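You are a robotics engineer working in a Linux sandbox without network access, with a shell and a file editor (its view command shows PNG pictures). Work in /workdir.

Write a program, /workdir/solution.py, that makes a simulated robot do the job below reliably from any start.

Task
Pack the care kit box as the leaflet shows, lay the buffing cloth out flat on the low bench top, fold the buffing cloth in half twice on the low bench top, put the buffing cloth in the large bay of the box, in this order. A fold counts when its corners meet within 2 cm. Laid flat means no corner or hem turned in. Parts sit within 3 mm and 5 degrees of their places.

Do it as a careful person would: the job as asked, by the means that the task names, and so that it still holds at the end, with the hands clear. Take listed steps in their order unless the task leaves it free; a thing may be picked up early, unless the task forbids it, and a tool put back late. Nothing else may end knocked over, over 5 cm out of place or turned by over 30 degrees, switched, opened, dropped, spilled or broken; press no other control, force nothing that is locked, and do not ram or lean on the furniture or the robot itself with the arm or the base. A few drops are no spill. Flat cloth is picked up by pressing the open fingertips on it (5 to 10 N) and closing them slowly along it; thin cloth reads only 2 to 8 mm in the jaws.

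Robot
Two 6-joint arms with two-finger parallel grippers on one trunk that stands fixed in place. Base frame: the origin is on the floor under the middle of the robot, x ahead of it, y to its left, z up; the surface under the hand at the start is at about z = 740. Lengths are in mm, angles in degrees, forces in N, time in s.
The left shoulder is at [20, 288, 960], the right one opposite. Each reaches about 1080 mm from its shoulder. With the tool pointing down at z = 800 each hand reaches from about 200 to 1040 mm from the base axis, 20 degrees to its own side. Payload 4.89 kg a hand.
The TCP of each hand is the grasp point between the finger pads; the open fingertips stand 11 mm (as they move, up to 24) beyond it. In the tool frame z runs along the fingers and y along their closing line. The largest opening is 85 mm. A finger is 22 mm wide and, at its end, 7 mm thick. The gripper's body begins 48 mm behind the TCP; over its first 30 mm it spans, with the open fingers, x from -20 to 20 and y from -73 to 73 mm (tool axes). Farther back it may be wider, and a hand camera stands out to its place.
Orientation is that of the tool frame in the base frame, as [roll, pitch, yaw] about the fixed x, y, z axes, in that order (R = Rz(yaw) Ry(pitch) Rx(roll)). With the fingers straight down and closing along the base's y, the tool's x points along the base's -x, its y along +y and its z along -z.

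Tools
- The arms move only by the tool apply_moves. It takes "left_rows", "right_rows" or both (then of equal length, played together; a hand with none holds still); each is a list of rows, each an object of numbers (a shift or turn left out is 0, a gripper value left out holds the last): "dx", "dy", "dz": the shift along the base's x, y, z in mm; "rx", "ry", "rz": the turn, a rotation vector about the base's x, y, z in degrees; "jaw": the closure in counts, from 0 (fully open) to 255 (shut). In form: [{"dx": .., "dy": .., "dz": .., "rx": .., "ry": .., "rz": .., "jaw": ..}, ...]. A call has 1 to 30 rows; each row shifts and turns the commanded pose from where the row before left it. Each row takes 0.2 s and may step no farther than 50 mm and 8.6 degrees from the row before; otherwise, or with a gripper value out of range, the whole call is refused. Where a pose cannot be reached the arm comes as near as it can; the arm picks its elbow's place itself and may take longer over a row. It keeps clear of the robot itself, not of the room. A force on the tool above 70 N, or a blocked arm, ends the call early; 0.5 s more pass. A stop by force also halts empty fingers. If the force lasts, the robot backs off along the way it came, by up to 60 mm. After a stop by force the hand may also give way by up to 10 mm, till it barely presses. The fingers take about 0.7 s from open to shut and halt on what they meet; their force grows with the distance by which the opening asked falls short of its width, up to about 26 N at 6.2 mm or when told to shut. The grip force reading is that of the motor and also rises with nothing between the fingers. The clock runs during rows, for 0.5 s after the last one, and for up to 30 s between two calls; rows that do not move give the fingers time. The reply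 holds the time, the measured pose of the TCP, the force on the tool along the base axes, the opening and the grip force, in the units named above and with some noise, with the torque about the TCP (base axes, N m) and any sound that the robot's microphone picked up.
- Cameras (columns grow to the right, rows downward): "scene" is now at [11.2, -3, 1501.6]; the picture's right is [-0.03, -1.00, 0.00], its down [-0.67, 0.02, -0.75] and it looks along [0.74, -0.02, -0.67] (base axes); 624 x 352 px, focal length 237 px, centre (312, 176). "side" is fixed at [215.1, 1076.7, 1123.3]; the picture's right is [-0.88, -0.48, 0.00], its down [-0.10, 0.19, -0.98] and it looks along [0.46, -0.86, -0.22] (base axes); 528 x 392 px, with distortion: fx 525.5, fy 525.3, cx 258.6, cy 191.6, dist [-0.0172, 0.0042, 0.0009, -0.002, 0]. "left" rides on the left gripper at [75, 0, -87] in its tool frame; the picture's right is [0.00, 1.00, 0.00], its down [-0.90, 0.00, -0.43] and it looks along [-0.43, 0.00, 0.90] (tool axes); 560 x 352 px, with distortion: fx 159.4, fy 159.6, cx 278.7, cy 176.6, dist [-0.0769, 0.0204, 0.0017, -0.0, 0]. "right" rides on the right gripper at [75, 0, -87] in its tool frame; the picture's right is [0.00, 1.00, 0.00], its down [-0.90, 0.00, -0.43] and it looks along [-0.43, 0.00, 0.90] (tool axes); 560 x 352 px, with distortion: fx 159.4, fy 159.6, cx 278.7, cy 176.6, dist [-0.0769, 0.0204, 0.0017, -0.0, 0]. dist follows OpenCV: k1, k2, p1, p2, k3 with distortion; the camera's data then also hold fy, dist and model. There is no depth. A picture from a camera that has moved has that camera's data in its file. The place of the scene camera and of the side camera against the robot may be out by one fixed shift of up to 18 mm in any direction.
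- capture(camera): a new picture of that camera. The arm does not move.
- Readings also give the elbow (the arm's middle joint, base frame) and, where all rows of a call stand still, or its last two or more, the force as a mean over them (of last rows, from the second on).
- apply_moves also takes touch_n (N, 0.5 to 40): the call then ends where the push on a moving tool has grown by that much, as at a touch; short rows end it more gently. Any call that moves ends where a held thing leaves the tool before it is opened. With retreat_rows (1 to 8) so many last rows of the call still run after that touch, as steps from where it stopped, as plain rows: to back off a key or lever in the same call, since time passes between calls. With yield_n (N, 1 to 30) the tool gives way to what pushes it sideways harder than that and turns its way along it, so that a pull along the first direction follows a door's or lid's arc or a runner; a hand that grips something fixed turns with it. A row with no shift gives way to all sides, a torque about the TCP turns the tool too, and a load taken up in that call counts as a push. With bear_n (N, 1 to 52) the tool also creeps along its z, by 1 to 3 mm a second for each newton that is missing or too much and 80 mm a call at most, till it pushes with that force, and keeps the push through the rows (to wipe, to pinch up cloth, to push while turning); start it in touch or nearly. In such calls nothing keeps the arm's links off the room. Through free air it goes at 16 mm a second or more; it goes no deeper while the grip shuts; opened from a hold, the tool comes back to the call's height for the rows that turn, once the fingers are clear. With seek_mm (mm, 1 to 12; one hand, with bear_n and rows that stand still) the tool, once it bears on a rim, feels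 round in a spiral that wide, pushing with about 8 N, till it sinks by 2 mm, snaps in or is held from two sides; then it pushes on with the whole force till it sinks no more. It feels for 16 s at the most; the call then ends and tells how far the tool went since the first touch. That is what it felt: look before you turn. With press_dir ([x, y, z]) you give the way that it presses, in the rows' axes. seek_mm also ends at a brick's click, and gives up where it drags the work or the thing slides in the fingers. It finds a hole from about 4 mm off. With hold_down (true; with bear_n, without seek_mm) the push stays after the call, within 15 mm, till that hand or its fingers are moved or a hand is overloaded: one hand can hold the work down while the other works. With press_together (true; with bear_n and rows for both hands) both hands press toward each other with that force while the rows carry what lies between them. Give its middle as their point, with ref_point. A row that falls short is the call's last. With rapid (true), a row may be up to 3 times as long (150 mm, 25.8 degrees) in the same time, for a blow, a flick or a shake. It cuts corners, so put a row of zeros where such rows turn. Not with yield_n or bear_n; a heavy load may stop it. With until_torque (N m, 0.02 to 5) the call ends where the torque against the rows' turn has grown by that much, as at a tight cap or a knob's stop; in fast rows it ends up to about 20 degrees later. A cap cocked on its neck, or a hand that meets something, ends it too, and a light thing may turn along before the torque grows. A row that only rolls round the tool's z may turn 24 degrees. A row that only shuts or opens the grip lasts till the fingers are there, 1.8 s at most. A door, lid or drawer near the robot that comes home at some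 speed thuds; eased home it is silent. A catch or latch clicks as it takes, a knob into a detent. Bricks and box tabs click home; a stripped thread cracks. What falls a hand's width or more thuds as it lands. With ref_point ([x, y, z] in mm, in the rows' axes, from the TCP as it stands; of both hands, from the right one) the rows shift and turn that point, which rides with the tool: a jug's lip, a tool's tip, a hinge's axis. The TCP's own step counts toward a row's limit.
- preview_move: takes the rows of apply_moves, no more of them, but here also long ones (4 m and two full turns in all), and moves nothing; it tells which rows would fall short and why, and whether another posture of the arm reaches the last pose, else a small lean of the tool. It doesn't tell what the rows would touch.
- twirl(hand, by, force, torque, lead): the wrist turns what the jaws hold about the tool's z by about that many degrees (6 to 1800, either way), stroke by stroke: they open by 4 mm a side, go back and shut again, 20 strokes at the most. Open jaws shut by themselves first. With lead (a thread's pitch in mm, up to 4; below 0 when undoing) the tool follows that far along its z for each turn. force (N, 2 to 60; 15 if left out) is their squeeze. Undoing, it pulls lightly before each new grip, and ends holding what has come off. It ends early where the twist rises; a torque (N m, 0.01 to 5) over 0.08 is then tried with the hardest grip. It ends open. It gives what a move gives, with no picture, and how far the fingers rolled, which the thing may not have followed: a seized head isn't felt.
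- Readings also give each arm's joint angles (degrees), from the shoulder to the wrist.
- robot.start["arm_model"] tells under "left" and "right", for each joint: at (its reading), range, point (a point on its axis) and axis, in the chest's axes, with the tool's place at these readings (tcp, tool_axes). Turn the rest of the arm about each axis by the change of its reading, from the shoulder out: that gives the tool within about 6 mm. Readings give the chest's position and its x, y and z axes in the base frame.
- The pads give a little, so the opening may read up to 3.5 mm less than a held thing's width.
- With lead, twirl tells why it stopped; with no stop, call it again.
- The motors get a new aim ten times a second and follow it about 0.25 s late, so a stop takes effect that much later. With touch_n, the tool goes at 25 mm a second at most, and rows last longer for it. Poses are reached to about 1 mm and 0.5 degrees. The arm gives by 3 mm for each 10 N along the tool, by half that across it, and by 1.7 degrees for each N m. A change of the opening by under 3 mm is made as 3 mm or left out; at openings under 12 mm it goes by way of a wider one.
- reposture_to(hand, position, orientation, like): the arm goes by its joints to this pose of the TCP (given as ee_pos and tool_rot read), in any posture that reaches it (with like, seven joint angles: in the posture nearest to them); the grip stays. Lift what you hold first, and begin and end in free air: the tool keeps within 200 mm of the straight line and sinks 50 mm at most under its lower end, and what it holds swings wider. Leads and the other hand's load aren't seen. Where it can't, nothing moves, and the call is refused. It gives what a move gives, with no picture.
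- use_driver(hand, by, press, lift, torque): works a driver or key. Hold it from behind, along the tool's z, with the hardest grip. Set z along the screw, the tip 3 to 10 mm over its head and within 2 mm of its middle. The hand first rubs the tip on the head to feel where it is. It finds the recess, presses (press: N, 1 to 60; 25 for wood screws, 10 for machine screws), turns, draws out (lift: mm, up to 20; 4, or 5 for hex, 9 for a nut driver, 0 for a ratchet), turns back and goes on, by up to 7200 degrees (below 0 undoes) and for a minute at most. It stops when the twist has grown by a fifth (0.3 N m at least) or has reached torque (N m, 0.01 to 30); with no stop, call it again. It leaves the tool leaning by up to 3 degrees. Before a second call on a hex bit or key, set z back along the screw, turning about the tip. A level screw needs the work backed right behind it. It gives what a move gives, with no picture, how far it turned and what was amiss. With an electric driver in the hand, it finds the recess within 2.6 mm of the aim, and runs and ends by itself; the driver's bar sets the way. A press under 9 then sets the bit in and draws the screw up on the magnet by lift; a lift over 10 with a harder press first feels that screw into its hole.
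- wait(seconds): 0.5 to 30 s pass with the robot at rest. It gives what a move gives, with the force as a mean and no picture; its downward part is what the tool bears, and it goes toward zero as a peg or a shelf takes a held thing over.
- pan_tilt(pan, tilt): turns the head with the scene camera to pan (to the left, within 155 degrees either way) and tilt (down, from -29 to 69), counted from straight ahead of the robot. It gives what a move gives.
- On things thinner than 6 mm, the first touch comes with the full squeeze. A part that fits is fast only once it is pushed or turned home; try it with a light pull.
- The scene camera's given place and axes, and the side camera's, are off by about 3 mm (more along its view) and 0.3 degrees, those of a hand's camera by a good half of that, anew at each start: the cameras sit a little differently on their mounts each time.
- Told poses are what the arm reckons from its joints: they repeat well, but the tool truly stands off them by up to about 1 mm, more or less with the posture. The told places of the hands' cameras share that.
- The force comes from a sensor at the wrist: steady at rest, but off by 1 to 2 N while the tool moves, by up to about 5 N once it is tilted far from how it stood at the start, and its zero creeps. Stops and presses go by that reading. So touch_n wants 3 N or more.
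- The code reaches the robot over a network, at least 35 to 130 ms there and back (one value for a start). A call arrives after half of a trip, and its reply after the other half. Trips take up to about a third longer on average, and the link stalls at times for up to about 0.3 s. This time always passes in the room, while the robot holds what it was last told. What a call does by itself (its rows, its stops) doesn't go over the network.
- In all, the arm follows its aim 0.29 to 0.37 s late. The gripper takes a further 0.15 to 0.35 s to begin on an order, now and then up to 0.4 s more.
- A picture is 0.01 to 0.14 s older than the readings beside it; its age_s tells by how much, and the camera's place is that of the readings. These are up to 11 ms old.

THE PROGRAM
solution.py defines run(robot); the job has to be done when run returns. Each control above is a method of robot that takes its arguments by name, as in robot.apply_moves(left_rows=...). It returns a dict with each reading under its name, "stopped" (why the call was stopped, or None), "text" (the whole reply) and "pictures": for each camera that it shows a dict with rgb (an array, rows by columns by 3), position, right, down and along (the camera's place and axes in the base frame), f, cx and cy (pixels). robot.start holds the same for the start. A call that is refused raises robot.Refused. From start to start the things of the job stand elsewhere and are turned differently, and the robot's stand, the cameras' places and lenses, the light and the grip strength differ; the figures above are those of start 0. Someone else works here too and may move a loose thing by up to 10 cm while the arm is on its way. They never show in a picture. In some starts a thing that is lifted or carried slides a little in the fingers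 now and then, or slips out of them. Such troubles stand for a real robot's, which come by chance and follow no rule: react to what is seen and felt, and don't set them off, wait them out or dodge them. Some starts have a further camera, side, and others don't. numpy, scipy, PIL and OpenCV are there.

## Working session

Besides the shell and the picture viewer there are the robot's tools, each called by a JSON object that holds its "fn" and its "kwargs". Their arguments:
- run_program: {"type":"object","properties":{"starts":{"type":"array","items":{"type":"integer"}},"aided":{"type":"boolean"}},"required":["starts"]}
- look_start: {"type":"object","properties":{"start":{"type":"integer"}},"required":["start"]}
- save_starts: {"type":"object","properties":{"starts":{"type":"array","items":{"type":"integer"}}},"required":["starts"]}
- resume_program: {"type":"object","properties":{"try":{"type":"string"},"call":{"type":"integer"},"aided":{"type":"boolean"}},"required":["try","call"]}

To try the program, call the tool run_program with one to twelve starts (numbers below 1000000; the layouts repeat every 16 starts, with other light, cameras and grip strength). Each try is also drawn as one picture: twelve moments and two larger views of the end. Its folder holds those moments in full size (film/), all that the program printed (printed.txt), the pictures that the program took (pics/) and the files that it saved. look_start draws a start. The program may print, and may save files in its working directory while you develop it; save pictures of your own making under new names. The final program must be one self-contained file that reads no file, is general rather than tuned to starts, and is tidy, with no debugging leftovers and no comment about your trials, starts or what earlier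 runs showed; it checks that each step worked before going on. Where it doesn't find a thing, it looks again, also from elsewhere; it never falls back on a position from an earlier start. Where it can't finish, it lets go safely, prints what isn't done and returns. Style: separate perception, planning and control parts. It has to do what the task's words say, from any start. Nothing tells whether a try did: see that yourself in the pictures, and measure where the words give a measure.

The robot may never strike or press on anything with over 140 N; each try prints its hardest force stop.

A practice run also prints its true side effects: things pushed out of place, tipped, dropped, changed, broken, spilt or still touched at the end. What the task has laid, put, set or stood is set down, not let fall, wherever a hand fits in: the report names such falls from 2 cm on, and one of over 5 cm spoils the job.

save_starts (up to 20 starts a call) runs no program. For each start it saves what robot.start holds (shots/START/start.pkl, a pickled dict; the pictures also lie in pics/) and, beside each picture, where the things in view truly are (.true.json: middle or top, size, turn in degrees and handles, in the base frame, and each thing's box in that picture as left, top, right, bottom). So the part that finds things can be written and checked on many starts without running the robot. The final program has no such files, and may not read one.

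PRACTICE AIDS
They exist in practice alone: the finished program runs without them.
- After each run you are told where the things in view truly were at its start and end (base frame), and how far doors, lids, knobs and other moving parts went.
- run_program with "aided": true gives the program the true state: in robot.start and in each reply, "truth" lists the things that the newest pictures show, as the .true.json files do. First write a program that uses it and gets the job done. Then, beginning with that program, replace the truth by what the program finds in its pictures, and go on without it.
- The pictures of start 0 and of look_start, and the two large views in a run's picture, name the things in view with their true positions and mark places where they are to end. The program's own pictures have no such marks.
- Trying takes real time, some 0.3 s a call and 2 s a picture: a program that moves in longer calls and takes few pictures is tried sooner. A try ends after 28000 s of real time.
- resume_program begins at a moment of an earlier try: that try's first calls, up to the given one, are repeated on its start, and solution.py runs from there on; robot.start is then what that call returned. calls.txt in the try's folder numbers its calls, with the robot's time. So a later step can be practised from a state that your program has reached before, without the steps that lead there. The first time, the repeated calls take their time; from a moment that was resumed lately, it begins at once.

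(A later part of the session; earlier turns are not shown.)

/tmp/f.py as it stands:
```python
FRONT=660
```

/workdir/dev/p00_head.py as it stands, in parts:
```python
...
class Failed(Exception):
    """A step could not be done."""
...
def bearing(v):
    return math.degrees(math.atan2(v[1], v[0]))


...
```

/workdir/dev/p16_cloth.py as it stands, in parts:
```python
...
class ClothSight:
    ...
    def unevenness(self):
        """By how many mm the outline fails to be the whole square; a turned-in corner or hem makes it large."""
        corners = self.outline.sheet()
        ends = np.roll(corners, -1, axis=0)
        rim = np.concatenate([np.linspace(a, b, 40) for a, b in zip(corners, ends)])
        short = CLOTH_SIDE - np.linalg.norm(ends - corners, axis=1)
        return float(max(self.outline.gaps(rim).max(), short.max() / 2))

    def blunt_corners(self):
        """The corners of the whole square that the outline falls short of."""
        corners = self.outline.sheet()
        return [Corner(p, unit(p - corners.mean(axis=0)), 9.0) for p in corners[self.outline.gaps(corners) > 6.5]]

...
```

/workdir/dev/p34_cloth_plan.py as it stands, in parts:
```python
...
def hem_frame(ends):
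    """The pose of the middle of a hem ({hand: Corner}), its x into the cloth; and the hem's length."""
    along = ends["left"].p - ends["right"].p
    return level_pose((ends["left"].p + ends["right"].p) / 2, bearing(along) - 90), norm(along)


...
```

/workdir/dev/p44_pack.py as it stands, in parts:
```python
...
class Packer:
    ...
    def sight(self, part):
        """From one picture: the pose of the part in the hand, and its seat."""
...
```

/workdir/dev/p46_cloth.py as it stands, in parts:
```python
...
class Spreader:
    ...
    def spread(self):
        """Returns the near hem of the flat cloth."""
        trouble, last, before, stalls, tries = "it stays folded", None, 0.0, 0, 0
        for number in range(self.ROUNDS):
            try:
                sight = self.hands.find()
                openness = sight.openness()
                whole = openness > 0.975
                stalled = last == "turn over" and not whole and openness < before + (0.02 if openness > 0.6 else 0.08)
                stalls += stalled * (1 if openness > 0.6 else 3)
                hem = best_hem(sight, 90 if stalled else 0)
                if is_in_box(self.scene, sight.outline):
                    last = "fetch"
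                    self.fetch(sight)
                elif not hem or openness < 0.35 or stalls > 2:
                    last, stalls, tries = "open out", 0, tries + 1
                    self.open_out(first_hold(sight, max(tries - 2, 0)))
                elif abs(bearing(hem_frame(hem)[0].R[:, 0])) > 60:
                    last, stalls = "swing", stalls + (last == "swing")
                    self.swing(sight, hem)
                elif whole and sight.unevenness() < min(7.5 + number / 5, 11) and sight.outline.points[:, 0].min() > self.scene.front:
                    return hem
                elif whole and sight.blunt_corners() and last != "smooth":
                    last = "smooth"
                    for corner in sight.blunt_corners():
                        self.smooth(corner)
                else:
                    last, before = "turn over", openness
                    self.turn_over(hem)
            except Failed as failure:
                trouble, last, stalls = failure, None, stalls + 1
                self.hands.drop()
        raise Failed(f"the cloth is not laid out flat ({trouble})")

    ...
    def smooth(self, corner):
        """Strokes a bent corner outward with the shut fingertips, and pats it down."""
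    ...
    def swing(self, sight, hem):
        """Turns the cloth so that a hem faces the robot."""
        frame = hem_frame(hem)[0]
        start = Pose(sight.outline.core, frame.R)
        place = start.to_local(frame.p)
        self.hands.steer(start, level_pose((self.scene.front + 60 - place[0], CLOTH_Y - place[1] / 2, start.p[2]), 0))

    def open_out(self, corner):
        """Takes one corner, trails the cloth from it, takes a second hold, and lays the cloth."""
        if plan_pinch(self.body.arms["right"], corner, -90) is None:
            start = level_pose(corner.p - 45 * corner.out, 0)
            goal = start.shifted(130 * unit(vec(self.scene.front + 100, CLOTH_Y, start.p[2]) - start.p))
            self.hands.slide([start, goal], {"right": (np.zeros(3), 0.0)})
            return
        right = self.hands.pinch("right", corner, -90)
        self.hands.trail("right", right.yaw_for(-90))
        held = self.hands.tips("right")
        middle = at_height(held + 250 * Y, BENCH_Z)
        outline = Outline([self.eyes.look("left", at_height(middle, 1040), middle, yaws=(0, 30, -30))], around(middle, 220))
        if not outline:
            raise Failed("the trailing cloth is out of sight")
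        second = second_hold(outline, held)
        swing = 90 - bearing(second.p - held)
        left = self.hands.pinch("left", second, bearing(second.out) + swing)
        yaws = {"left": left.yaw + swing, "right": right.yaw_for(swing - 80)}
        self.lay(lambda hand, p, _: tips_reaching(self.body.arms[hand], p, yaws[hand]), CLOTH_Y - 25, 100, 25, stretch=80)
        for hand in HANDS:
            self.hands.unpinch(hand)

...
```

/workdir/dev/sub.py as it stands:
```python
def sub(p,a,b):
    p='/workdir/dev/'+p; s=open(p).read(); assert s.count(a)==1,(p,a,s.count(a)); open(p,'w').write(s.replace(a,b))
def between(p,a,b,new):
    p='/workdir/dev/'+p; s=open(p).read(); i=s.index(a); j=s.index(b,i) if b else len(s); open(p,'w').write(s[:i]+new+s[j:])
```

```bash
cd /workdir; cat dev/p34_cloth_plan.py dev/p16_cloth.py dev/p90_run.py; cat dev/x_short.py
```

```text
# ======================================================================================
# Planning: the cloth
# ======================================================================================
SIDES = {"left": 1, "right": -1}
CLOTH_Y = -55.0         # the middle of the stretch of bench on which the cloth is worked
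PINCH_OPENING = 40.0
OVERHANG = 21.0         # how far a hem is drawn over the front edge to be gripped
HEM_INSET = 17.0        # from a corner to the middle of the fingers that take it
HEM_PITCH = 18.0        # the fingers point down by this much when they take it
FOLD_LIMIT = 16.0       # the outline may show corners this far apart, which leaves room for what it can't show
TURN_SLIP = 0.015       # the share of a turn that the cloth doesn't follow


def tips_down(p, yaw, lean=None):
    """The tool pose that has the shut fingertips at p."""
    return tool_down(p, yaw, lean).backed(fingertip(0))


def tips_reaching(arm, p, yaw):
    """Like tips_down, leaning outward as far as the arm needs to."""
    outward = unit(at_height(p - arm.base, 0))
    for lean in range(0, 70, 5):
        tool = tips_down(p, yaw, lean * outward)
        if arm.reaches(tool, tool.shifted(12 * outward)):
            return tool
    raise Failed("the cloth is out of reach")


def resting(tool):
    """The tool pose raised so that the shut fingertips of a leaning hand reach no lower than their middle did."""
    return tool.raised(11 * abs(tool.R[2, 0]) + 7 * abs(tool.R[2, 1]))


def hem_tool(p, pitch, yaw, camera_side, toe=0.0):
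    """The tool pose with the fingertips at p, pointing along yaw and pitched down, one finger above the other.
    Toe swings the hand out to the camera's side, to make room for the other one."""
    z = heading(yaw) * math.cos(math.radians(pitch)) - Z * math.sin(math.radians(pitch))
    R = frame_from(z, np.cross(z, camera_side * heading(yaw + 90)))
    return Pose(np.asarray(p, float), R @ turn(-toe * Y)).backed(fingertip(0))


def reachable_hem_tool(arm, p, pitch, camera_side, toe=0.0):
    """Like hem_tool, pointing ahead and pitched less if the arm needs that."""
    tools = [hem_tool(p, pitch - less, 0, camera_side, toe) for less in (0, 4, 8, 12, 16, 24)]
    return next((tool for tool in tools if arm.reaches(tool.shifted(5 * X))), tools[0])


def toe_for(places):
    """The toe that hands need which work at these two places."""
    return float(np.clip((160 - norm(np.subtract(*places))) / 4.5, 0, 15))


@dataclass
class Pinch:
    tool: Pose          # with the open fingertips on the cloth
    yaw: float
    out: float          # bearing of the corner's diagonal

    def yaw_for(self, out):
        """The tool's yaw with which the pinched corner points this way."""
        return self.yaw + wrap(out - self.out)


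def plan_pinch(arm, corner, later):
    """The best way to pinch a corner that is later to point along this bearing; None if it is out of reach."""
    out, options = bearing(corner.out), []
    hems = [heading(out + 135), heading(out - 135)]
    for skew, flip, lean in itertools.product((0, 22, -22, 45, -45), (0, 180), (0, 10, 20, 30)):
        along = heading(out + skew)
        p = at_height(corner.p + sum((13 + 13 * abs(np.cross(along, hem)[2])) * hem for hem in hems), CLOTH_Z)
        yaw = wrap(out + skew + flip)
        pinch = Pinch(tool_down(p, yaw, lean * along * np.sign(along @ (p - arm.base))).backed(fingertip(PINCH_OPENING)), yaw, out)
        then = wrap(pinch.yaw_for(later))
        inward = max(0, math.sin(math.radians(then)) * np.sign(arm.base[1]))       # the camera toward the other hand
        options.append((abs(skew) / 45 + lean / 12 + (then / 90) ** 2 + 2 * inward, pinch))
    for _, pinch in sorted(options, key=lambda option: option[0]):
        if arm.reaches(pinch.tool, pinch.tool.raised(-10), pinch.tool.raised(70)):
            return pinch
    return None


def is_in_box(scene, outline):
    return (block_distance(scene.places[BOX].to_local(outline.points)[:, :2], BOX.half[:2]) < -5).sum() > 100


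def tip_of(points, direction):
    """The farthest of an outline's points in a direction, taken for a corner."""
    p = points[np.argmax(points @ direction)]
    return Corner(p, unit(p - points[np.linalg.norm(points - p, axis=1) < 45].mean(axis=0)), 9.0)


def first_hold(sight, tries):
    """The place of the cloth that most likely is a true corner; the next likely one after each vain try."""
    points = sight.outline.points
    corners = [corner for corner in sight.corners if corner.flaw < 2]
    if sight.openness() > 0.33:         # it has been laid, so its sharp tips are corners too
        corners = [tip_of(points, unit(max(points - sight.outline.core, key=norm))), tip_of(points, -X)] + corners
    return corners[tries % len(corners)] if corners else tip_of(points, -X)


def second_hold(outline, held):
    """Where to take cloth that trails from a held corner: at a neighbouring corner if one shows, else where the
    hem comes out of the far fold, so that the greater part hangs on one side."""
    points = outline.points[outline.sure]
    reach = np.linalg.norm((points - held)[:, :2], axis=1)
    axis = unit(at_height(points[reach.argmax()] - held, 0))
    for corner in outline.corners():
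        aside = np.cross(corner.p - held, axis)[2]
        if abs(aside) > 25 and corner.flaw < (1.3 if aside > 0 else 0.9) and 200 < norm(corner.p - held) < 290:
            return corner
    return tip_of(points[reach > min(205, reach.max() - 30)], heading(bearing(axis) - 68))


def hem_frame(ends):
    """The pose of the middle of a hem ({hand: Corner}), its x into the cloth; and the hem's length."""
    along = ends["left"].p - ends["right"].p
    return level_pose((ends["left"].p + ends["right"].p) / 2, bearing(along) - 90), norm(along)


def best_hem(sight, facing=0.0):
    """The ends ({hand: Corner}) of the best stretch of hem that runs from a true corner, or None. It should be turned by
    facing from the near side. Once the cloth is mostly open it should be whole, or pleats across it would stay in."""
    options, mostly_open = [], sight.openness() > 0.7
    for corner, (hand, other) in itertools.product([c for c in sight.corners if c.flaw < 1.6], (HANDS, HANDS[::-1])):
        p = sight.outline.edge_end(corner, SIDES[hand])
        end = next((c for c in sight.corners if norm(c.p - p) < 28), Corner(p, unit(p - corner.p), 9.0))
        ends = {hand: corner, other: end}
        frame, length = hem_frame(ends)
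        askew, amiss = abs(bearing(frame.R[:, 0])), abs(CLOTH_SIDE - length)
        if 190 < length < CLOTH_SIDE + 28 and askew < 115:
            options.append((corner.flaw + min(end.flaw, 3) / 2 + abs(askew - facing) / 40 + amiss / 60 + mostly_open * max(amiss - 8, 0) / 4, ends))
    return min(options, key=lambda option: option[0])[1] if options else None


def hem_insets(ends):
    """From each end of a hem to the middle of the fingers that take it. They leave free what may be turned under there."""
    length = hem_frame(ends)[1]
    if length < CLOTH_SIDE - 16 and all(end.flaw < 2 for end in ends.values()):
        return dict.fromkeys(HANDS, min(HEM_INSET + CLOTH_SIDE - length, (length - 120) / 2, 60))
    return {hand: HEM_INSET if end.flaw < 2 else 38.0 for hand, end in ends.items()}


def slide_paths(arms, frames, presses, front):
    """Tool poses that slide the cloth through some level poses. Presses are {hand: (point in its frame, yaw)}."""
    paths, yaw = {hand: [] for hand in presses}, bearing(frames[0].R[:, 0])
    for start, goal in zip(frames, frames[1:]):
        swing = wrap(bearing(goal.R[:, 0]) - bearing(start.R[:, 0])) * (1 + TURN_SLIP * (len(presses) == 1))
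        for share in np.linspace(0, 1, 2 + int(abs(swing) / 15)):
            frame = level_pose(start.p + share * (goal.p - start.p), yaw + share * swing)
            nearest = min(frame.to_world(point)[0] for point, _ in presses.values())
            frame = frame.shifted(max(front + 22 - nearest, 0) * (0 < share < 1) * X)
            for hand, (point, turned) in presses.items():
                paths[hand].append(tips_reaching(arms[hand], at_height(frame.to_world(point), CLOTH_Z), turned + bearing(frame.R[:, 0])))
        yaw += swing
    return paths


def sheet_frame(corners):
    """The pose of a rectangle's middle, its x from the edge of the first and last corner across it; and its size."""
    across, along = corners[1] + corners[2] - corners[0] - corners[3], corners[2] + corners[3] - corners[0] - corners[1]
    return level_pose(corners.mean(axis=0), bearing(across + np.cross(along, Z))), vec(norm(across), norm(along)) / 2


def sheet_ends(frame, size):
    """The ends ({hand: Corner}) of the near edge of a rectangle."""
    return {hand: Corner(frame.to_world((-size[0] / 2, SIDES[hand] * size[1] / 2, 0)), frame.R @ heading(180 - 45 * SIDES[hand]), 0.0) for hand in HANDS}


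def landings(span, margins, targets, folds):
    """Where fingertips that hold a hem, span apart, end so that its corners fall on the targets; by hand.
    In the second fold the hem springs on a little when let go, and the cloth's own corners are all on the right."""
    spring, anchor = (vec(3, 0, 0), 0.5) if folds == 1 else (vec(9, 2, 0), 0.1)
    left, right = (targets[hand] - margins[hand] - spring for hand in HANDS)
    along = unit(left - right)
    right = right + anchor * (norm(left - right) - span) * along
    return {"left": right + span * along, "right": right}


# ======================================================================================
# Perception: the cloth
# ======================================================================================
CLOTH_SIDE = 290.0
FOLDED_SIDE = CLOTH_SIDE / 2
CLOTH_Z = BENCH_Z + 1.5


def greenness(view):
    return -view.tones[..., 1] - 0.5 * view.tones[..., 2]


def cloth_footprint(views, front):
    """Points of the bench that the cloth covers in all the views that show them."""
    grid = bench_grid(((front, -620), (front + 520, 260)), 6)
    seen, green = np.zeros((2, *grid.shape[:2]), int)
    for view in views:
        shown = view.sees(grid + 5 * Z)
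        seen += shown
        green += shown & (view.lookup(greenness(view), view.project(grid + 5 * Z)) > 0.22)
    return grid[ndimage.binary_opening((seen > 0) & (green >= 0.7 * seen), np.ones((3, 3)))]


@dataclass
class Corner:
    p: np.ndarray
    out: np.ndarray     # along its diagonal, out of the cloth
    flaw: float         # 0 for a sharp right angle between straight edges; over 1 it hardly is a true corner


def fit_line(points):
    """A point on the line through the points, its direction from the first to the last, and how far they stray from it."""
    middle = points.mean(axis=0)
    _, spread, axes = np.linalg.svd(points - middle, full_matrices=False)
    return middle, axes[0] * np.sign(axes[0] @ (points[-1] - points[0])), spread[1] / math.sqrt(len(points))


def crossing(first, second):
    """Where two level lines (point, direction) meet."""
    (p, d), (q, e) = first[:2], second[:2]
    return p + d * np.cross(q - p, e)[2] / np.cross(d, e)[2]


class Outline:
    """The outline of the cloth on a level, as far as all the views agree on it: points 1 mm apart, anticlockwise."""

    def __init__(self, views, region, z=CLOTH_Z):
        grid = bench_grid(region, 1.0, z)
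        green = np.full(grid.shape[:2], np.inf)
        for view in views:
            pixels = view.project(grid)
            green = np.where(view.lookup(view.clear, pixels, False), np.minimum(green, view.sample(greenness(view), pixels)), green)
        covered = ndimage.binary_opening(np.isfinite(green) & (green > 0.19), np.ones((3, 3)))
        contours = cv2.findContours(covered.astype(np.uint8), cv2.RETR_EXTERNAL, cv2.CHAIN_APPROX_NONE)[0]
        contour = max(contours, key=cv2.contourArea, default=None)
        self.area = 0.0 if contour is None else cv2.contourArea(contour) + len(contour) / 2
        self.points, self.sure, self.core = np.zeros((0, 3)), np.zeros(0, bool), None
        if self.area > 400:
            inside = cv2.drawContours(np.zeros(covered.shape, np.uint8), [contour], 0, 1, cv2.FILLED)
            self.core = grid.reshape(-1, 3)[cv2.distanceTransform(inside, cv2.DIST_L2, 5).argmax()]       # farthest from the outline
            cells = contour[:, 0, ::-1]
            cells = cells if cv2.contourArea(cells, oriented=True) > 0 else cells[::-1]
            points = ndimage.gaussian_filter1d(grid[tuple(cells.T)], 1.5, axis=0, mode="wrap")
            run = np.r_[0, np.cumsum(np.linalg.norm(np.diff(points, axis=0), axis=1))]
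            picked = np.searchsorted(run, np.arange(0, run[-1], 1.0))
            self.points = points[picked]
            self.sure = ndimage.binary_erosion(np.isfinite(green), iterations=4)[tuple(cells[picked].T)]     # not cut off

    def __bool__(self):
        return len(self.points) > 80

    @property
    def middle(self):
        return (self.points.min(axis=0) + self.points.max(axis=0)) / 2

    def _corner_at(self, index, length):
        spans = [(index + side * np.arange(7, length)) % len(self.points) for side in (1, -1)]
        lines = [fit_line(self.points[span]) for span in spans]
        angle = bearing(lines[1][1]) - bearing(lines[0][1])
        if not (self.sure[np.concatenate(spans)].all() and 45 < angle % 360 < 135):
            return None
        tip = crossing(*lines)
        blunt = max(norm(tip - self.points[index]) - 3, 0)
        flaw = norm([(angle % 360 - 90) / 18, lines[0][2] / 1.2, lines[1][2] / 1.2, blunt / 4])
        return Corner(tip, -unit(lines[0][1] + lines[1][1]), flaw)

    def corners(self, length=38):
        """The places where two edges, each about this long, meet at about a right angle; the truest first."""
        if not self:
            return []
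        ahead, behind = (np.roll(self.points, -side * 14, axis=0) - self.points for side in (1, -1))
        sharpness = np.cross(ahead, behind)[:, 2] + (ahead * behind).sum(axis=1)
        peaks = np.flatnonzero((sharpness == ndimage.maximum_filter1d(sharpness, 25, mode="wrap")) & (sharpness > 0))
        found = [self._corner_at(index, length) for index in peaks]
        return sorted((corner for corner in found if corner), key=lambda corner: corner.flaw)

    def corner_near(self, corner, reach, length=30):
        """The corner that is this one, seen again; or None."""
        alike = [c for c in self.corners(length) if norm((c.p - corner.p)[:2]) < reach and angle_between(c.out, corner.out) < 35]
        return alike[0] if alike else None

    def edge_end(self, corner, side):
        """The end of the nearly straight edge that leaves a corner anticlockwise (side 1) or clockwise (side -1)."""
        first = np.linalg.norm(self.points - corner.p, axis=1).argmin()
        run = self.points[(first + side * np.arange(len(self.points) // 2)) % len(self.points)] - corner.p
        straight = lambda last: np.abs(np.cross(unit(run[last]), run[:last])[:, 2]).max() < 13
        return corner.p + max((run[last] for last in range(5, len(run), 3) if straight(last)), key=norm, default=run[5])

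    def sheet(self):
        """The four corners (near right, far right, far left, near left) of the four straight edges that fit the outline."""
        box = cv2.boxPoints(cv2.minAreaRect(self.points[:, :2].astype(np.float32)))
        corners = np.c_[box, np.full(4, self.points[0, 2])]
        corners = np.array(sorted(corners, key=lambda c: (bearing(c - corners.mean(axis=0)) + 180) % 360))
        for _ in range(2):
            lines = []
            for a, b in zip(corners, np.roll(corners, -1, axis=0)):
                along, aside = (self.points - a) @ unit(b - a), np.cross(unit(b - a), self.points - a)[:, 2]
                on_it = (along > 8) & (along < norm(b - a) - 8) & (np.abs(aside) < 20)
                lines.append(fit_line(self.points[on_it]) if on_it.sum() > 30 else (a, unit(b - a)))
            corners = np.array([crossing(lines[i - 1], lines[i]) for i in range(4)])
        return corners

    def gaps(self, points):
        """How far these points are from the outline."""
        return spatial.cKDTree(self.points[:, :2]).query(np.asarray(points)[:, :2])[0]


class ClothSight:
    """What some views show of the cloth: its outline, and the corners that lie on the bench."""

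    def __init__(self, views, region, z=CLOTH_Z):
        self.outline = Outline(views, region, z)
        singles, self.corners = [Outline([view], region, z) for view in views], []
        for corner in sorted((c for single in singles for c in single.corners()), key=lambda c: c.flaw):
            if all(norm(corner.p - known.p) > 20 for known in self.corners):
                seen = [single for view, single in zip(views, singles) if single and view.sees(corner.p + 6 * np.r_[np.eye(3), -np.eye(3)]).all()]
                raised = max([single.gaps([corner.p])[0] for single in seen], default=0.0)
                self.corners.append(Corner(corner.p, corner.out, math.hypot(corner.flaw, max(raised - 3, 0) / 6)))
        self.corners.sort(key=lambda c: c.flaw)

    def openness(self):
        return self.outline.area / CLOTH_SIDE ** 2

    def unevenness(self):
        """By how many mm the outline fails to be the whole square; a turned-in corner or hem makes it large."""
        corners = self.outline.sheet()
        ends = np.roll(corners, -1, axis=0)
        rim = np.concatenate([np.linspace(a, b, 40) for a, b in zip(corners, ends)])
        short = CLOTH_SIDE - np.linalg.norm(ends - corners, axis=1)
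        return float(max(self.outline.gaps(rim).max(), short.max() / 2))

    def blunt_corners(self):
        """The corners of the whole square that the outline falls short of."""
        corners = self.outline.sheet()
        return [Corner(p, unit(p - corners.mean(axis=0)), 9.0) for p in corners[self.outline.gaps(corners) > 6.5]]

    def misfold(self, folds):
        """About how far apart the corners are, at most, of cloth that should be folded in half so many times."""
        corners = self.outline.sheet()
        sides = np.sort(np.linalg.norm(np.roll(corners, -1, axis=0) - corners, axis=1))
        halved = sides[:2 * folds] - FOLDED_SIDE
        whole = abs(sides[2:].mean() - CLOTH_SIDE) if folds == 1 else 0.0
        outside = np.max([np.cross(self.outline.points - a, unit(b - a))[:, 2] for a, b in zip(corners, np.roll(corners, -1, axis=0))])
        return float(max(2 * halved.max(), -0.7 * halved.min(), whole, 1.5 * outside))


# ======================================================================================
# The job
# ======================================================================================
class Job:
    """The steps in their order, and how far they have got."""
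    CLOTH_STEPS = ("laying the cloth out flat and folding it", "folding the cloth again", "putting the cloth in the box")
    PATIENCE = 3000.0       # seconds

    def __init__(self, robot):
        self.body, self.scene = Body(robot), Scene()
        self.eyes = Eyes(self.body, self.scene)
        self.packer = Packer(self.body, self.eyes, self.scene)
        self.hands = ClothHands(self.body, self.eyes, self.scene)
        self.spreader, self.folder = Spreader(self.hands), Folder(self.hands)
        self.cloth_steps_done = 0

    def get_ready(self):
        """Brings the box within the right hand's reach, calibrates both hands' cameras on it and finds the parts."""
        self.eyes.park("right")
        self.calibrate("left")
        self.packer.slide_box(PACKING_Y)
        self.calibrate("right")
        self.eyes.survey(PARTS)

    def calibrate(self, hand):
        for _ in range(3):
            self.eyes.find_box(hand)
            if self.eyes.calibrate(hand):
                return
        raise Failed("the box can't be made out")

    def unpacked(self):
        return [part for part in PARTS if part not in self.scene.packed]

    def pack_box(self):
        """Packs what is not in the box, till a look finds all the parts in their seats."""
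        for _ in range(3):
            if self.unpacked() and not is_at_work(self.scene, PACKING_Y):
                self.packer.slide_box(PACKING_Y)
            for part in self.unpacked():
                self.packer.pack(part)
            self.eyes.check_packed()
            if not self.unpacked():
                return
        raise Failed("parts don't stay in their seats")

    def next_cloth_step(self):
        """Checks the last fold and does the step after it; begins anew if the cloth doesn't lie as it should."""
        folded = self.folder.measure(self.cloth_steps_done) if self.cloth_steps_done else None
        if folded is None:
            self.cloth_steps_done = 0
            self.folder.first_fold(self.spreader.spread())
        elif self.cloth_steps_done == 1:
            self.folder.second_fold(*folded)
        else:
            self.folder.stow(*folded)
            if not self.folder.is_stowed():
                raise Failed("the cloth does not lie neatly in the bay")
        self.cloth_steps_done += 1

    def work_cloth(self):
        afresh = True
        while self.cloth_steps_done < len(self.CLOTH_STEPS):
            try:
                if afresh:
                    self.hands.drop()
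                    self.packer.slide_box(ASIDE_Y)
                self.next_cloth_step()
                afresh = False
            except Failed:
                afresh = True
            if self.body.reading["time_s"] > self.PATIENCE and self.cloth_steps_done < 2:
                self.hands.drop()
                raise Failed("the cloth would not lie as it should")

    def undone(self):
        return [f"packing the {part.name}" for part in self.unpacked()] + list(self.CLOTH_STEPS[self.cloth_steps_done:])

    def clear_hands(self):
        for hand in HANDS:
            with contextlib.suppress(Failed):
                self.body.let_go(hand)
                self.eyes.park(hand)


def run(robot):
    job = Job(robot)
    try:
        job.get_ready()
        job.pack_box()
        job.work_cloth()
        job.pack_box()
    except Exception as trouble:        # whatever it is, the hands have to let go safely
        print(f"Stopped: {trouble}. Not done: {', '.join(job.undone()) or 'the last check'}.")
    else:
        print("The box is packed, and the folded cloth lies in its large bay.")
    job.clear_hands()
# development limits
_send0=Body.send
def _limited(s,rows,**o):
    t=s.reading['time_s']
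    if t>LIM['t'] and not LIM.get('hit'):
        LIM['hit']=1; raise RuntimeError('DEV LIMIT t=%.0f'%t)
    return _send0(s,rows,**o)
LIM={'t':850}
Body.send=_limited
_work=Job.work_cloth
def _work_cloth(s):
    LIM['t']=s.body.reading['time_s']+600; _work(s); LIM['t']+=100
Job.work_cloth=_work_cloth
```

```bash
cd /workdir; cat dev/x_dbg.py dev/x_clog.py dev/x_tc.py; cat dev/p20_scene.py
```

```text
# ---- development logging (not in the final program)
import time, pickle, traceback
LOG=open('log.txt','w'); CTX={'truth':{}, 'n':0, 'views':[]}
def log(*a): print(*a,file=LOG,flush=True)
def rr(v,n=1): return '['+' '.join('%.*f'%(n,x) for x in v)+']'
def ps(P): return rr(P.p)+' yaw %.2f tilt %.1f'%(bearing(P.R[:,0]),tilt_of(P))
TN={'divider':'box divider','rack':'well rack','bottle':'board oil bottle','tin':'beeswax tin','applicator':'wax applicator','cork':'sanding cork','box':'care kit box'}
def tr(shape):
    t=CTX['truth'].get(TN.get(shape.name)); return 'TRUE %s y%d t%d'%(rr(t['centre'],0),t['yaw'],t['tilt']) if t else ''
class Spy:
    def __init__(s,r): s.r=r; s.start=r.start; s.Refused=r.Refused
    def __getattr__(s,k):
        f=getattr(s.r,k)
        def g(**o):
            L=f(**o); CTX['n']+=1
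            for t in L.get('truth') or []: CTX['truth'][t['name']]=t
            if k=='apply_moves':
                H=[h for h in HANDS if h+'_rows' in o]; oo={a:b for a,b in o.items() if 'rows' not in a}
                log('   .',CTX['n'],L['time_s'],*['%s%s o%.1f/%.0f F%s'%(h[0],rr(L[h+'_ee_pos']),L[h+'_opening'],L[h+'_finger_force'],rr(L.get(h+'_mean force',L[h+'_ft_force']))) +(' T'+rr(L[h+'_ft_torque'],2) if L['stopped'] else '') for h in H],oo or '',(L['stopped'] or '')[:90],*[l[:100] for l in L['text'].split('\n') if 'sound' in l or 'first touch' in l or 'short' in l])
            return L
        return g
def spy(owner,name,say=None):
    f=getattr(owner,name) if not isinstance(owner,dict) else owner[name]
    def g(*a,**k):
        t0=time.process_time()
        try: r=f(*a,**k)
        except Failed as e: log('!!',name,'FAILED',e); raise
        except Exception:
            if owner is Job: log(traceback.format_exc())
            raise
        log(name,say(r,*a,**k) if say else '','(%.1fs)'%(time.process_time()-t0)); return r
    if isinstance(owner,dict): owner[name]=g
    else: setattr(owner,name,g)
from dataclasses import astuple
_view=Eyes.view
def view(self,hand):
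    pic=self.body.robot.capture(camera=hand)['pictures'][hand]; v=View(pic,self.mounts[hand],self.body.pose(hand),self.body.opening(hand)); v.n=CTX['n']
    pickle.dump(dict(n=v.n,pic=pic,hand=hand,mount=self.mounts[hand] and astuple(self.mounts[hand]),tool=astuple(self.body.pose(hand)),opening=self.body.opening(hand),truth=dict(CTX['truth']),front=self.scene.front,places={s.name:astuple(p) for s,p in self.scene.places.items()},packed=[p.name for p in self.scene.packed]),open('views.pkl','ab')); log('   view',v.n,hand,rr(v.camera.p,0)); return v
Eyes.view=view
_best=best_fit
def best_fit(shape,views,*a,**k):
    f=_best(shape,views,*a,**k); CTX['fit']='sup %.2f/%d'%(f.support,f.count); return f
spy(Eyes,'calibrate',lambda r,s,h:'%s %s %s front %s'%(h,r,s.mounts[h] and rr(s.mounts[h].p)+rr(turn_of(s.mounts[h].R),2),s.scene.front))
spy(Scene,'refit_box',lambda r,s,V,*a,**k:'%s %s %s %s'%(r,CTX['fit'],ps(s.places[BOX]) if r else '',tr(BOX)))
spy(Scene,'refit_part',lambda r,s,p,V,g:'%s %s %s %s %s'%(p.name,[v.n for v in V],'col %.2f sup %.2f/%d'%s.last,ps(s.places[p]) if r else 'NO '+ps(g[0]),tr(p)))
spy(globals(),'plan_move',lambda r,a,s,p,m:'%s %s tool %s z%s x%s open %.0f hold %s goal %s'%(p.name,r[0],rr(r[1].tool.p),rr(r[1].tool.R[:,2],2),rr(r[1].tool.R[:,0],2),r[1].opening,rr(r[1].hold.tool.p),r[1].goal and ps(r[1].goal)))
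hs=lambda P:rr(P.p,2)+rr(turn_of(P.R@DOWN if abs(P.R[0,0]+1)<1 else P.R@np.diag([1.,-1,-1])),2)
spy(Packer,'take',lambda r,s,*a:hs(s.held)); spy(Packer,'check_hold',lambda r,s,*a,**k:hs(s.held)+' '+CTX['fit'])
spy(Packer,'sight',lambda r,*a:'seat '+ps(r[1])+' rel '+rr(r[1].to_local(r[0].p),2)+' %.2f'%wrap(bearing(r[0].R[:,0])-bearing(r[1].R[:,0]),180)); [spy(Packer,n,lambda r,s,p:'%s %s off %s'%(p.name,r,rr(s.scene.seat(p).to_local(s.hanging('right').p),2))) for n in ('enter_box','enter_well')]
spy(Packer,'press_home',lambda r,s,p:'%s %s %s %s'%(p.name,r,ps(s.scene.seat(p)),tr(p))); spy(Packer,'pack',lambda r,s,p:p.name+' DONE t=%.0f'%s.body.reading['time_s']); spy(Packer,'set_down'); spy(Packer,'hand_over'); spy(Packer,'fit_in',lambda r,*a:r); spy(Eyes,'locate'); spy(Packer,'slide_box')
[spy(Job,n,lambda r,s:'t=%.0f'%s.body.reading['time_s']) for n in ('get_ready','pack_box','work_cloth','next_cloth_step')]; spy(Eyes,'check_packed',lambda r,s:len(s.scene.packed))
_run=run
def run(robot):
    try: _run(Spy(robot))
    except Exception: log(traceback.format_exc()); print('CRASH',traceback.format_exc().strip().split('\n')[-1])
# cloth logging (development only)
def tc():
    t=CTX['truth'].get('buffing cloth'); return 'TRUE '+' '.join(rr(c,0) for c in t['own_corners'])+' top %.0f open %.2f'%(t['top_z'],t['lies_open']) if t else ''
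def gaps():
    t=CTX['truth'].get('buffing cloth')
    if not t: return ''
    c=np.array(t['own_corners']); return 'GAPS '+rr(sorted(norm(c[i]-c[j]) for i,j in itertools.combinations(range(4),2)),0)
cs=lambda c:'%s %.0f f%.1f'%(rr(c.p[:2],0),bearing(c.out),c.flaw) if c else 'None'
tm=lambda r,s,*a,**k:'t=%.0f'%s.body.reading['time_s']
spy(ClothHands,'find',lambda r,s,*a:('open %.2f uneven %.1f '%(r.openness(),r.unevenness())+' | '.join(map(cs,r.corners[:4]))+' '+tc()) if not a else 'close')
spy(ClothHands,'pinch',lambda r,s,h,c,o,**k:'%s %s yaw %.0f lean %.0f o%.1f/%.0f %s'%(h,cs(c),r.yaw,angle_between(r.tool.R[:,2],-Z),s.body.opening(h),s.body.squeeze(h),tc()))
spy(ClothHands,'look_again',lambda r,s,h,c,*a:'%s exp %s seen %s %s'%(h,cs(c),cs(r),tc()))
spy(ClothHands,'grip_hem',lambda r,s,*a,**k:' '.join('y%.0f o%.1f/%.0f'%(r[h][1],s.body.opening(h),s.body.squeeze(h)) for h in r))
spy(ClothHands,'slide'); spy(ClothHands,'drop'); spy(ClothHands,'trail',lambda r,s,h,y:'%s yaw %.0f'%(h,y))
for n in ('turn_over','open_out','swing','fetch'): spy(Spreader,n,tm)
spy(Spreader,'smooth',lambda r,s,c:cs(c)+' '+tm(r,s))
spy(Spreader,'lay',lambda r,s,*a,**k:'apart %.0f'%norm(np.subtract(*(s.body.pose(h).to_world(24*Z) for h in HANDS)))); spy(Spreader,'spread',lambda r,s:'FLAT t=%.0f'%s.body.reading['time_s'])
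spy(ClothSight,'misfold',lambda r,s,n:'%d %.1f %s %s'%(n,r,gaps(),tc()))
spy(Folder,'measure',lambda r,s,*a:r and '%s size %s'%(ps(r[0]),rr(r[1]))); spy(Folder,'stow',tm); spy(Folder,'fold_over',tm); spy(Folder,'is_stowed',lambda r,s:r)
spy(globals(),'best_hem',lambda r,s,*a:r and 'L %s R %s'%(cs(r['left']),cs(r['right'])))
spy(ClothHands,'end_at_edge',lambda r,s,v,e,*a:'exp %s seen %s %s'%(cs(e),cs(r),tc()))
# truth snapshots at sub-steps (development only)
def TC(s,tag):
    s.body.robot.capture(camera='scene'); log('>>',tag,gaps(),tc())
def after(owner,name,tag,before=None):
    f=getattr(owner,name)
    def g(s,*a,**k):
        if before: TC(s,before)
        r=f(s,*a,**k); TC(s,tag); return r
    setattr(owner,name,g)
after(ClothHands,'grip_hem','gripped'); after(ClothHands,'set_hem','patted','landed')
_send=Body.send
def send(s,rows,**o):
    r=_send(s,rows,**o); first=next(iter(rows.values()))[0]
    if first.get('jaw') in (jaw_counts(48),jaw_counts(28)) and len(first)==1: CTX['rel']=1
    elif CTX.pop('rel',0): s.robot.capture(camera='scene'); log('>> released',gaps(),tc())
    return r
Body.send=send


# ======================================================================================
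# Perception: what is known of the bench
# ======================================================================================
def level_pose(p, yaw):
    return Pose(np.asarray(p, float), turn(yaw * Z))


def on_bench(box):
    return level_pose(at_height(box.p, BENCH_Z + BOX.half[2]), bearing(box.R[:, 0]))


def tilt_of(pose):
    return angle_between(pose.R[:, 2], Z)


def plain_pose(shape, pose):
    """Of the poses in which a symmetrical part looks the same, the one that is most nearly upright."""
    R = pose.R
    if shape is DIVIDER and (R[2, 2] if abs(R[2, 2]) > 0.7 else R[2, 1]) < 0 or shape is CORK and R[2, 2] < 0:
        R = R @ turn(180 * X)
    if isinstance(shape, Turned):
        R = frame_from(R[:, 2], np.cross(Z, R[:, 2]) if tilt_of(Pose(pose.p, R)) % 175 > 5 else Y)
    return Pose(pose.p, R)


def around(p, distance):
    return p[:2] - distance, p[:2] + distance


class Scene:
    """The last known places of the rigid things, the cloth's footprint and the bench's front edge."""

    def __init__(self):
        self.front = None
        self.places = {}
        self.packed = []
        self.cloth = np.zeros((0, 3))

    def solids(self, without=None):
        return [(shape, pose) for shape, pose in self.places.items() if shape not in (without, BOARD)]

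    def seat(self, part):
        """Where a part belongs."""
        if part in WELLS:
            return self.places[RACK] @ Pose(vec(WELLS[part], 0, RACK.half[2] - RACK.depth + part.height / 2), np.eye(3))
        along = SLOTS_Y if part is DIVIDER else SMALL_BAY_Y
        return self.places[BOX] @ level_pose((0, along, BOX.half[2] - BOX.depth + part.height / 2), 0)

    def put_box(self, pose):
        """Notes the box's place; what is packed goes with it."""
        for part in self.packed:
            self.places[part] = pose @ self.places[BOX].inverse() @ self.places[part]
        self.places[BOX] = pose

    def refit_box(self, views, guess, others=()):
        """Fits the box, with what is packed in it, near a guess; tells whether it is there."""
        guess = on_bench(guess)
        inside = [(part, self.places[BOX].inverse() @ self.places[part]) for part in self.packed]
        whole = Assembly([(BOX, level_pose((0, 0, 0), 0))] + [(part, pose) for part, pose in inside if part not in WELLS])
        others = [(part, guess @ pose) for part, pose in inside if part in WELLS] + list(others)
        fit = best_fit(whole, views, guess, (7, 7, 0.15 if all(v.calibrated for v in views) else 2, 0.05, 0.05, 2), others, guess.R)
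        if fit.support < 0.6 or fit.count < 40:
            return False
        self.put_box(fit.pose)
        return True

    def find_box(self, views, region, others=()):
        """Looks for the box within region; which way round it lies is taken from its last place."""
        rim = find_dark_rectangle(views, BOX.bay, BENCH_Z + BOX.height, region)
        if rim is None:
            return False
        last = bearing(self.places[BOX].R[:, 0]) if BOX in self.places else 0.0
        return self.refit_box(views, level_pose(rim.p, last + wrap(bearing(rim.R[:, 0]) - last, 180)), others)

    def orient_box(self, views):
        """Tells the empty box's ends apart by its slots."""
        ways = [self.places[BOX], self.places[BOX] @ level_pose((0, 0, 0), 180)]
        darkness = [slot_darkness(views, way) for way in ways]
        self.places[BOX] = ways[int(np.argmax(darkness))]
        return abs(darkness[0] - darkness[1]) > 0.08

    def find_board(self, views, region):
        top = find_dark_rectangle(views, BOARD.size[:2] - 4, BENCH_Z + BOARD.height, region)
        if top is not None:
            self.places[BOARD] = level_pose(top.p - BOARD.half[2] * Z, 90 + wrap(bearing(top.R[:, 0]) - 90, 180))

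    def refit_part(self, part, views, guesses):
        """Fits a part near the best of some guesses, either way round, level or tilted; tells whether it is there."""
        others = self.solids(without=part)
        ways = [np.eye(3)] + {TIN: [turn(180 * X)], RACK: [turn(180 * Z)]}.get(part, [])

        def rated(fitter, guess, level):
            tip = 0.5 if level else 6
            fit = fitter(part, views, settled(part, guess) if level else guess, (3, 3, 3, tip, tip, 6), others)
            match = colour_match(part, views, fit.pose, others)
            return 0.5 * match + 2 * fit.support + 0.1 * level, match, level, fit

        rough = [rated(fit_edges, Pose(guess.p, guess.R @ R), level) for guess in guesses for R in ways for level in (False, True)]
        fine = [rated(best_fit, fit.pose, level) for _, _, level, fit in sorted(rough, key=lambda entry: -entry[0])[:3]]
        rating, match, _, fit = max(fine, key=lambda entry: entry[0])
        self.last = match, fit.support, fit.count
        if rating < 1.45 or match < -0.1 or fit.support < 0.5 or fit.count < 35:
            return False
        self.places[part] = plain_pose(part, fit.pose)
        return True

    def find_part(self, part, views, region):
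        (x0, y0), high = region
        others = self.solids(without=part)
        guesses = search(part, views, ((max(x0, self.front - 15), y0), high), others)
        if part in self.places:
            guesses.append(self.places[part])
        if high[1] < self.places[BOX].p[1] - BOX.half[0] or part in WELLS and RACK not in self.packed:
            return self.refit_part(part, views, guesses)
        if self.refit_part(part, views, guesses + [self.seat(part)]):
            return True
        wedged = part in WELLS and colour_match(part, views, self.seat(part), others) > 1.2       # its neighbours hide most of its edges
        if wedged:
            self.places[part] = plain_pose(part, best_fit(part, views, self.seat(part), (2, 2, 3, 3, 3, 0.5), others).pose)
        return wedged

    def has_gone(self, part, views):
        """Whether the views show that a part is no longer at its last place."""
        pose, others = self.places[part], self.solids(without=part)
        return colour_match(part, views, pose, others, unseen=1.0) < -0.2 and fit_edges(part, views, pose, (2,) * 6, others).support < 0.55

    def obstacles(self, middle, without=None, reach=220.0):
        """Points on all that stands near a place, and the room that a hand has to leave to each."""
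        floor = bench_grid(around(middle, reach), 5).reshape(-1, 3)
        ground = [floor[floor[:, 0] > self.front - 3]]
        things = [self.cloth + height * Z for height in (3, 15, 30, 42)]
        for shape, pose in self.places.items():
            if shape is BOARD:
                ground.append(pose.to_world(BOARD.skin[BOARD.normals[:, 2] >= 0]))
                things += [pose.to_world(HOLDER.skin + holder) for holder in HOLDERS]
            elif shape is BOX:
                things.append(pose.to_world(BOX.skin[(BOX.hollow_distance(BOX.skin) > 0) & (BOX.normals[:, 2] >= 0)]))
            elif shape is not without:
                things.append(pose.to_world(shape.skin))
        near = lambda points: points[(np.abs(points[:, :2] - middle[:2]) < reach).all(axis=1)]
        return near(np.concatenate(ground)), near(np.concatenate(things))

    def skyline(self, a, b, width=110.0):
        """The height of the tallest thing near the way from a to b."""
        _, things = self.obstacles((a + b) / 2, reach=norm(b - a) / 2 + width)
        way = (b - a)[:2]
        shares = np.clip((things[:, :2] - a[:2]) @ way / max(way @ way, 1.0), 0, 1)
        near = np.linalg.norm(things[:, :2] - a[:2] - shares[:, None] * way, axis=1) < width
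        return float(things[near, 2].max(initial=BENCH_Z + BOARD.height))
```

```bash
cd /workdir; cat dev/build.sh; cat > /tmp/ed.py <<'EOF'
from sub import *
sub('p20_scene.py','        self.last = match, fit.support, fit.count\n','        self.last = match, fit.support, fit.count  # DEV\n')
sub('p46_cloth.py','''                elif abs(bearing(hem_frame(hem)[0].R[:, 0])) > 60:
                    last, stalls = "swing", stalls + (last == "swing")
                    self.swing(sight, hem)
                elif whole and sight.unevenness() < min(7.5 + number / 5, 11) and sight.outline.points[:, 0].min() > self.scene.front:
                    return hem
                elif whole and sight.blunt_corners() and last != "smooth":
                    last = "smooth"
                    for corner in sight.blunt_corners():
                        self.smooth(corner)
                else:
''','''                elif whole and not flat and sight.blunt_corners() and last != "smooth":
                    last = "smooth"
                    for corner in sight.blunt_corners():
                        self.smooth(corner)
                elif abs(bearing(hem_frame(hem)[0].R[:, 0])) > 60:
                    last, stalls = "swing", stalls + (last == "swing")
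                    self.swing(sight, hem)
                elif flat and sight.outline.points[:, 0].min() > self.scene.front:
                    return hem
                else:
''')
sub('p46_cloth.py','''                whole = openness > 0.975
''','''                whole = openness > 0.975
                flat = whole and sight.unevenness() < min(7.5 + number / 5, 11)
''')
sub('p46_cloth.py','''        if not outline:
            raise Failed("the trailing cloth is out of sight")''','''        if not outline or outline.sure.sum() < 80:
            raise Failed("the trailing cloth is out of sight")''')
EOF
cd dev; python3 - < /tmp/ed.py; cd ..; sed -i 's/time_s.\]+600/time_s'"'"']+800/' dev/x_short.py; cat dev/x_short.py | tail -3
```

```text
#!/bin/bash
# build.sh [exp files...]: concatenates the parts (and experiment files) into solution.py
cd /workdir; cat dev/p[0-9]*.py "$@" > solution.py; python3 -c "import ast;ast.parse(open('solution.py').read())"
def _work_cloth(s):
    LIM['t']=s.body.reading['time_s']+800; _work(s); LIM['t']+=100
Job.work_cloth=_work_cloth
```

```bash
cd /workdir; cat > dev/build.sh <<'EOF'
#!/bin/bash
# build.sh [exp files...]: concatenates the parts (and experiment files) into solution.py; without exp files, lines marked DEV are left out
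cd /workdir
if [ $# -eq 0 ]; then cat dev/p[0-9]*.py | grep -v '# DEV$' > solution.py; else cat dev/p[0-9]*.py "$@" > solution.py; fi
python3 -c "import ast;ast.parse(open('solution.py').read())"
EOF
echo FRONT=610 > /tmp/f.py; dev/build.sh /tmp/f.py dev/m1.py; timeout 500 python3 dev/mock.py 0 2>&1 | tail -30; cat dev/m1.py
```

```text
NEAR call 72 hands 6 bottle 108 cork 153 [725.  60. 884.] [702. -85. 887.]
NEAR call 78 hands -1 bottle 145 cork 191 [622.  17. 830.] [ 622. -127.  830.]
turn 58 87
NEAR call 95 hands -1 bottle 145 cork 191 [622.  17. 830.] [ 622. -127.  830.]
turn -58 104
NEAR call 106 hands 5 bottle 108 cork 156 [785.  72. 884.] [756. -66. 890.]
NEAR call 112 hands -1 bottle 145 cork 191 [622.  17. 830.] [ 622. -127.  830.]
turn 90 121
turn -110 127
short 132
NEAR call 140 hands -0 bottle 145 cork 191 [623.  16. 830.] [ 623. -126.  830.]
shorter 149
NEAR call 157 hands -0 bottle 145 cork 191 [623.  16. 830.] [ 623. -126.  830.]
fold 166
UNREACHABLE call 167 left [910.  33. 900.] [ 0.14 -0.   -0.99]
f2 182
stow 198
NEAR call 217 hands 619 bottle 66 cork 11 [745. 318. 804.] [ 470. -540.  980.]
NEAR call 218 hands 564 bottle 25 cork 13 [745. 249. 794.] [ 470. -540.  980.]
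stow 219
NEAR call 238 hands 619 bottle 66 cork 11 [745. 318. 804.] [ 470. -540.  980.]
NEAR call 239 hands 564 bottle 25 cork 13 [745. 249. 794.] [ 470. -540.  980.]
smooth 45 240
smooth 135 245
smooth 225 250
smooth 315 256
fetch 261
drop 274
drop 283
mock ok: calls 291 time 739
def run(robot):
    global Outline
    body, scene = Body(robot), Scene(); scene.front=FRONT
    eyes = Eyes(body, scene); hands = ClothHands(body, eyes, scene); sp=Spreader(hands); fo=Folder(hands)
    scene.places[BOX]=box_goal(scene,305); scene.refit_box=lambda *a:True
    class O:
        sure=np.ones(200,bool)
        def __init__(s,*a): s.points=vec(FRONT+140,-80,741.5)+np.array([heading(a)*vec(70,195,0) for a in np.linspace(0,360,200)])
        def gaps(s,p): return [0]
        def corner_near(s,c,r): return c
        def corners(s): return [Corner(vec(FRONT+70,-90,741.5),heading(195),.5)]
    Outline=O; hands.end_at_edge=lambda v,e,*a:e
    class S: outline=O()
    for p,o in ((vec(938,-119,741.5),76),(vec(FRONT+70,-140,741.5),180)):
        eyes.park('left'); eyes.park('right')
        scene.cloth=p[None].copy(); print(p,robot.n); sp.open_out(Corner(p,heading(o),.5))
    for sw in (0,-30,58,-58,90,-110):
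        F=level_pose((FRONT+170,-55,741.5),sw); print('turn',sw,robot.n)
        C={'left':Corner(F.to_world((-145,125,0)),heading(135+sw),0),'right':Corner(F.to_world((-145,-125,0)),heading(225+sw),0)}
        S.outline.core=F.p
        sp.turn_over(C) if abs(sw)<60 else sp.swing(S,C)
    F=level_pose((FRONT+70,8,741.5),10); print('short',robot.n); sp.turn_over(sheet_ends(F,(0,235))); print('shorter',robot.n); sp.turn_over(sheet_ends(F,(0,192)))
    F=level_pose((FRONT+170,-55,741.5),0);C=sheet_ends(F,(290,290))
    print('fold',robot.n); fo.first_fold(C); print('f2',robot.n); fo.second_fold(level_pose((FRONT+197,-55,744),2),vec(144,290)); print('stow',robot.n); fo.stow(level_pose((FRONT+197,-55,744),2),vec(144,144))
    print('stow',robot.n); fo.stow(level_pose((FRONT+207,-45,744),-2),vec(144,144))
    for a in (45,135,225,315):
        print('smooth',a,robot.n); sp.smooth(Corner(F.p+205*heading(a),heading(a),9))
    print('fetch',robot.n); S.outline.core=fo.bay().p; sp.fetch(S)
    for h in HANDS:
        body.move(h,tips_down((FRONT,0,1000),0),jaw=0); print('drop',robot.n); hands.drop()
```

```bash
cd /workdir; dev/build.sh dev/x_short.py dev/x_dbg.py dev/x_clog.py dev/x_tc.py
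```

```text
(no output)
```

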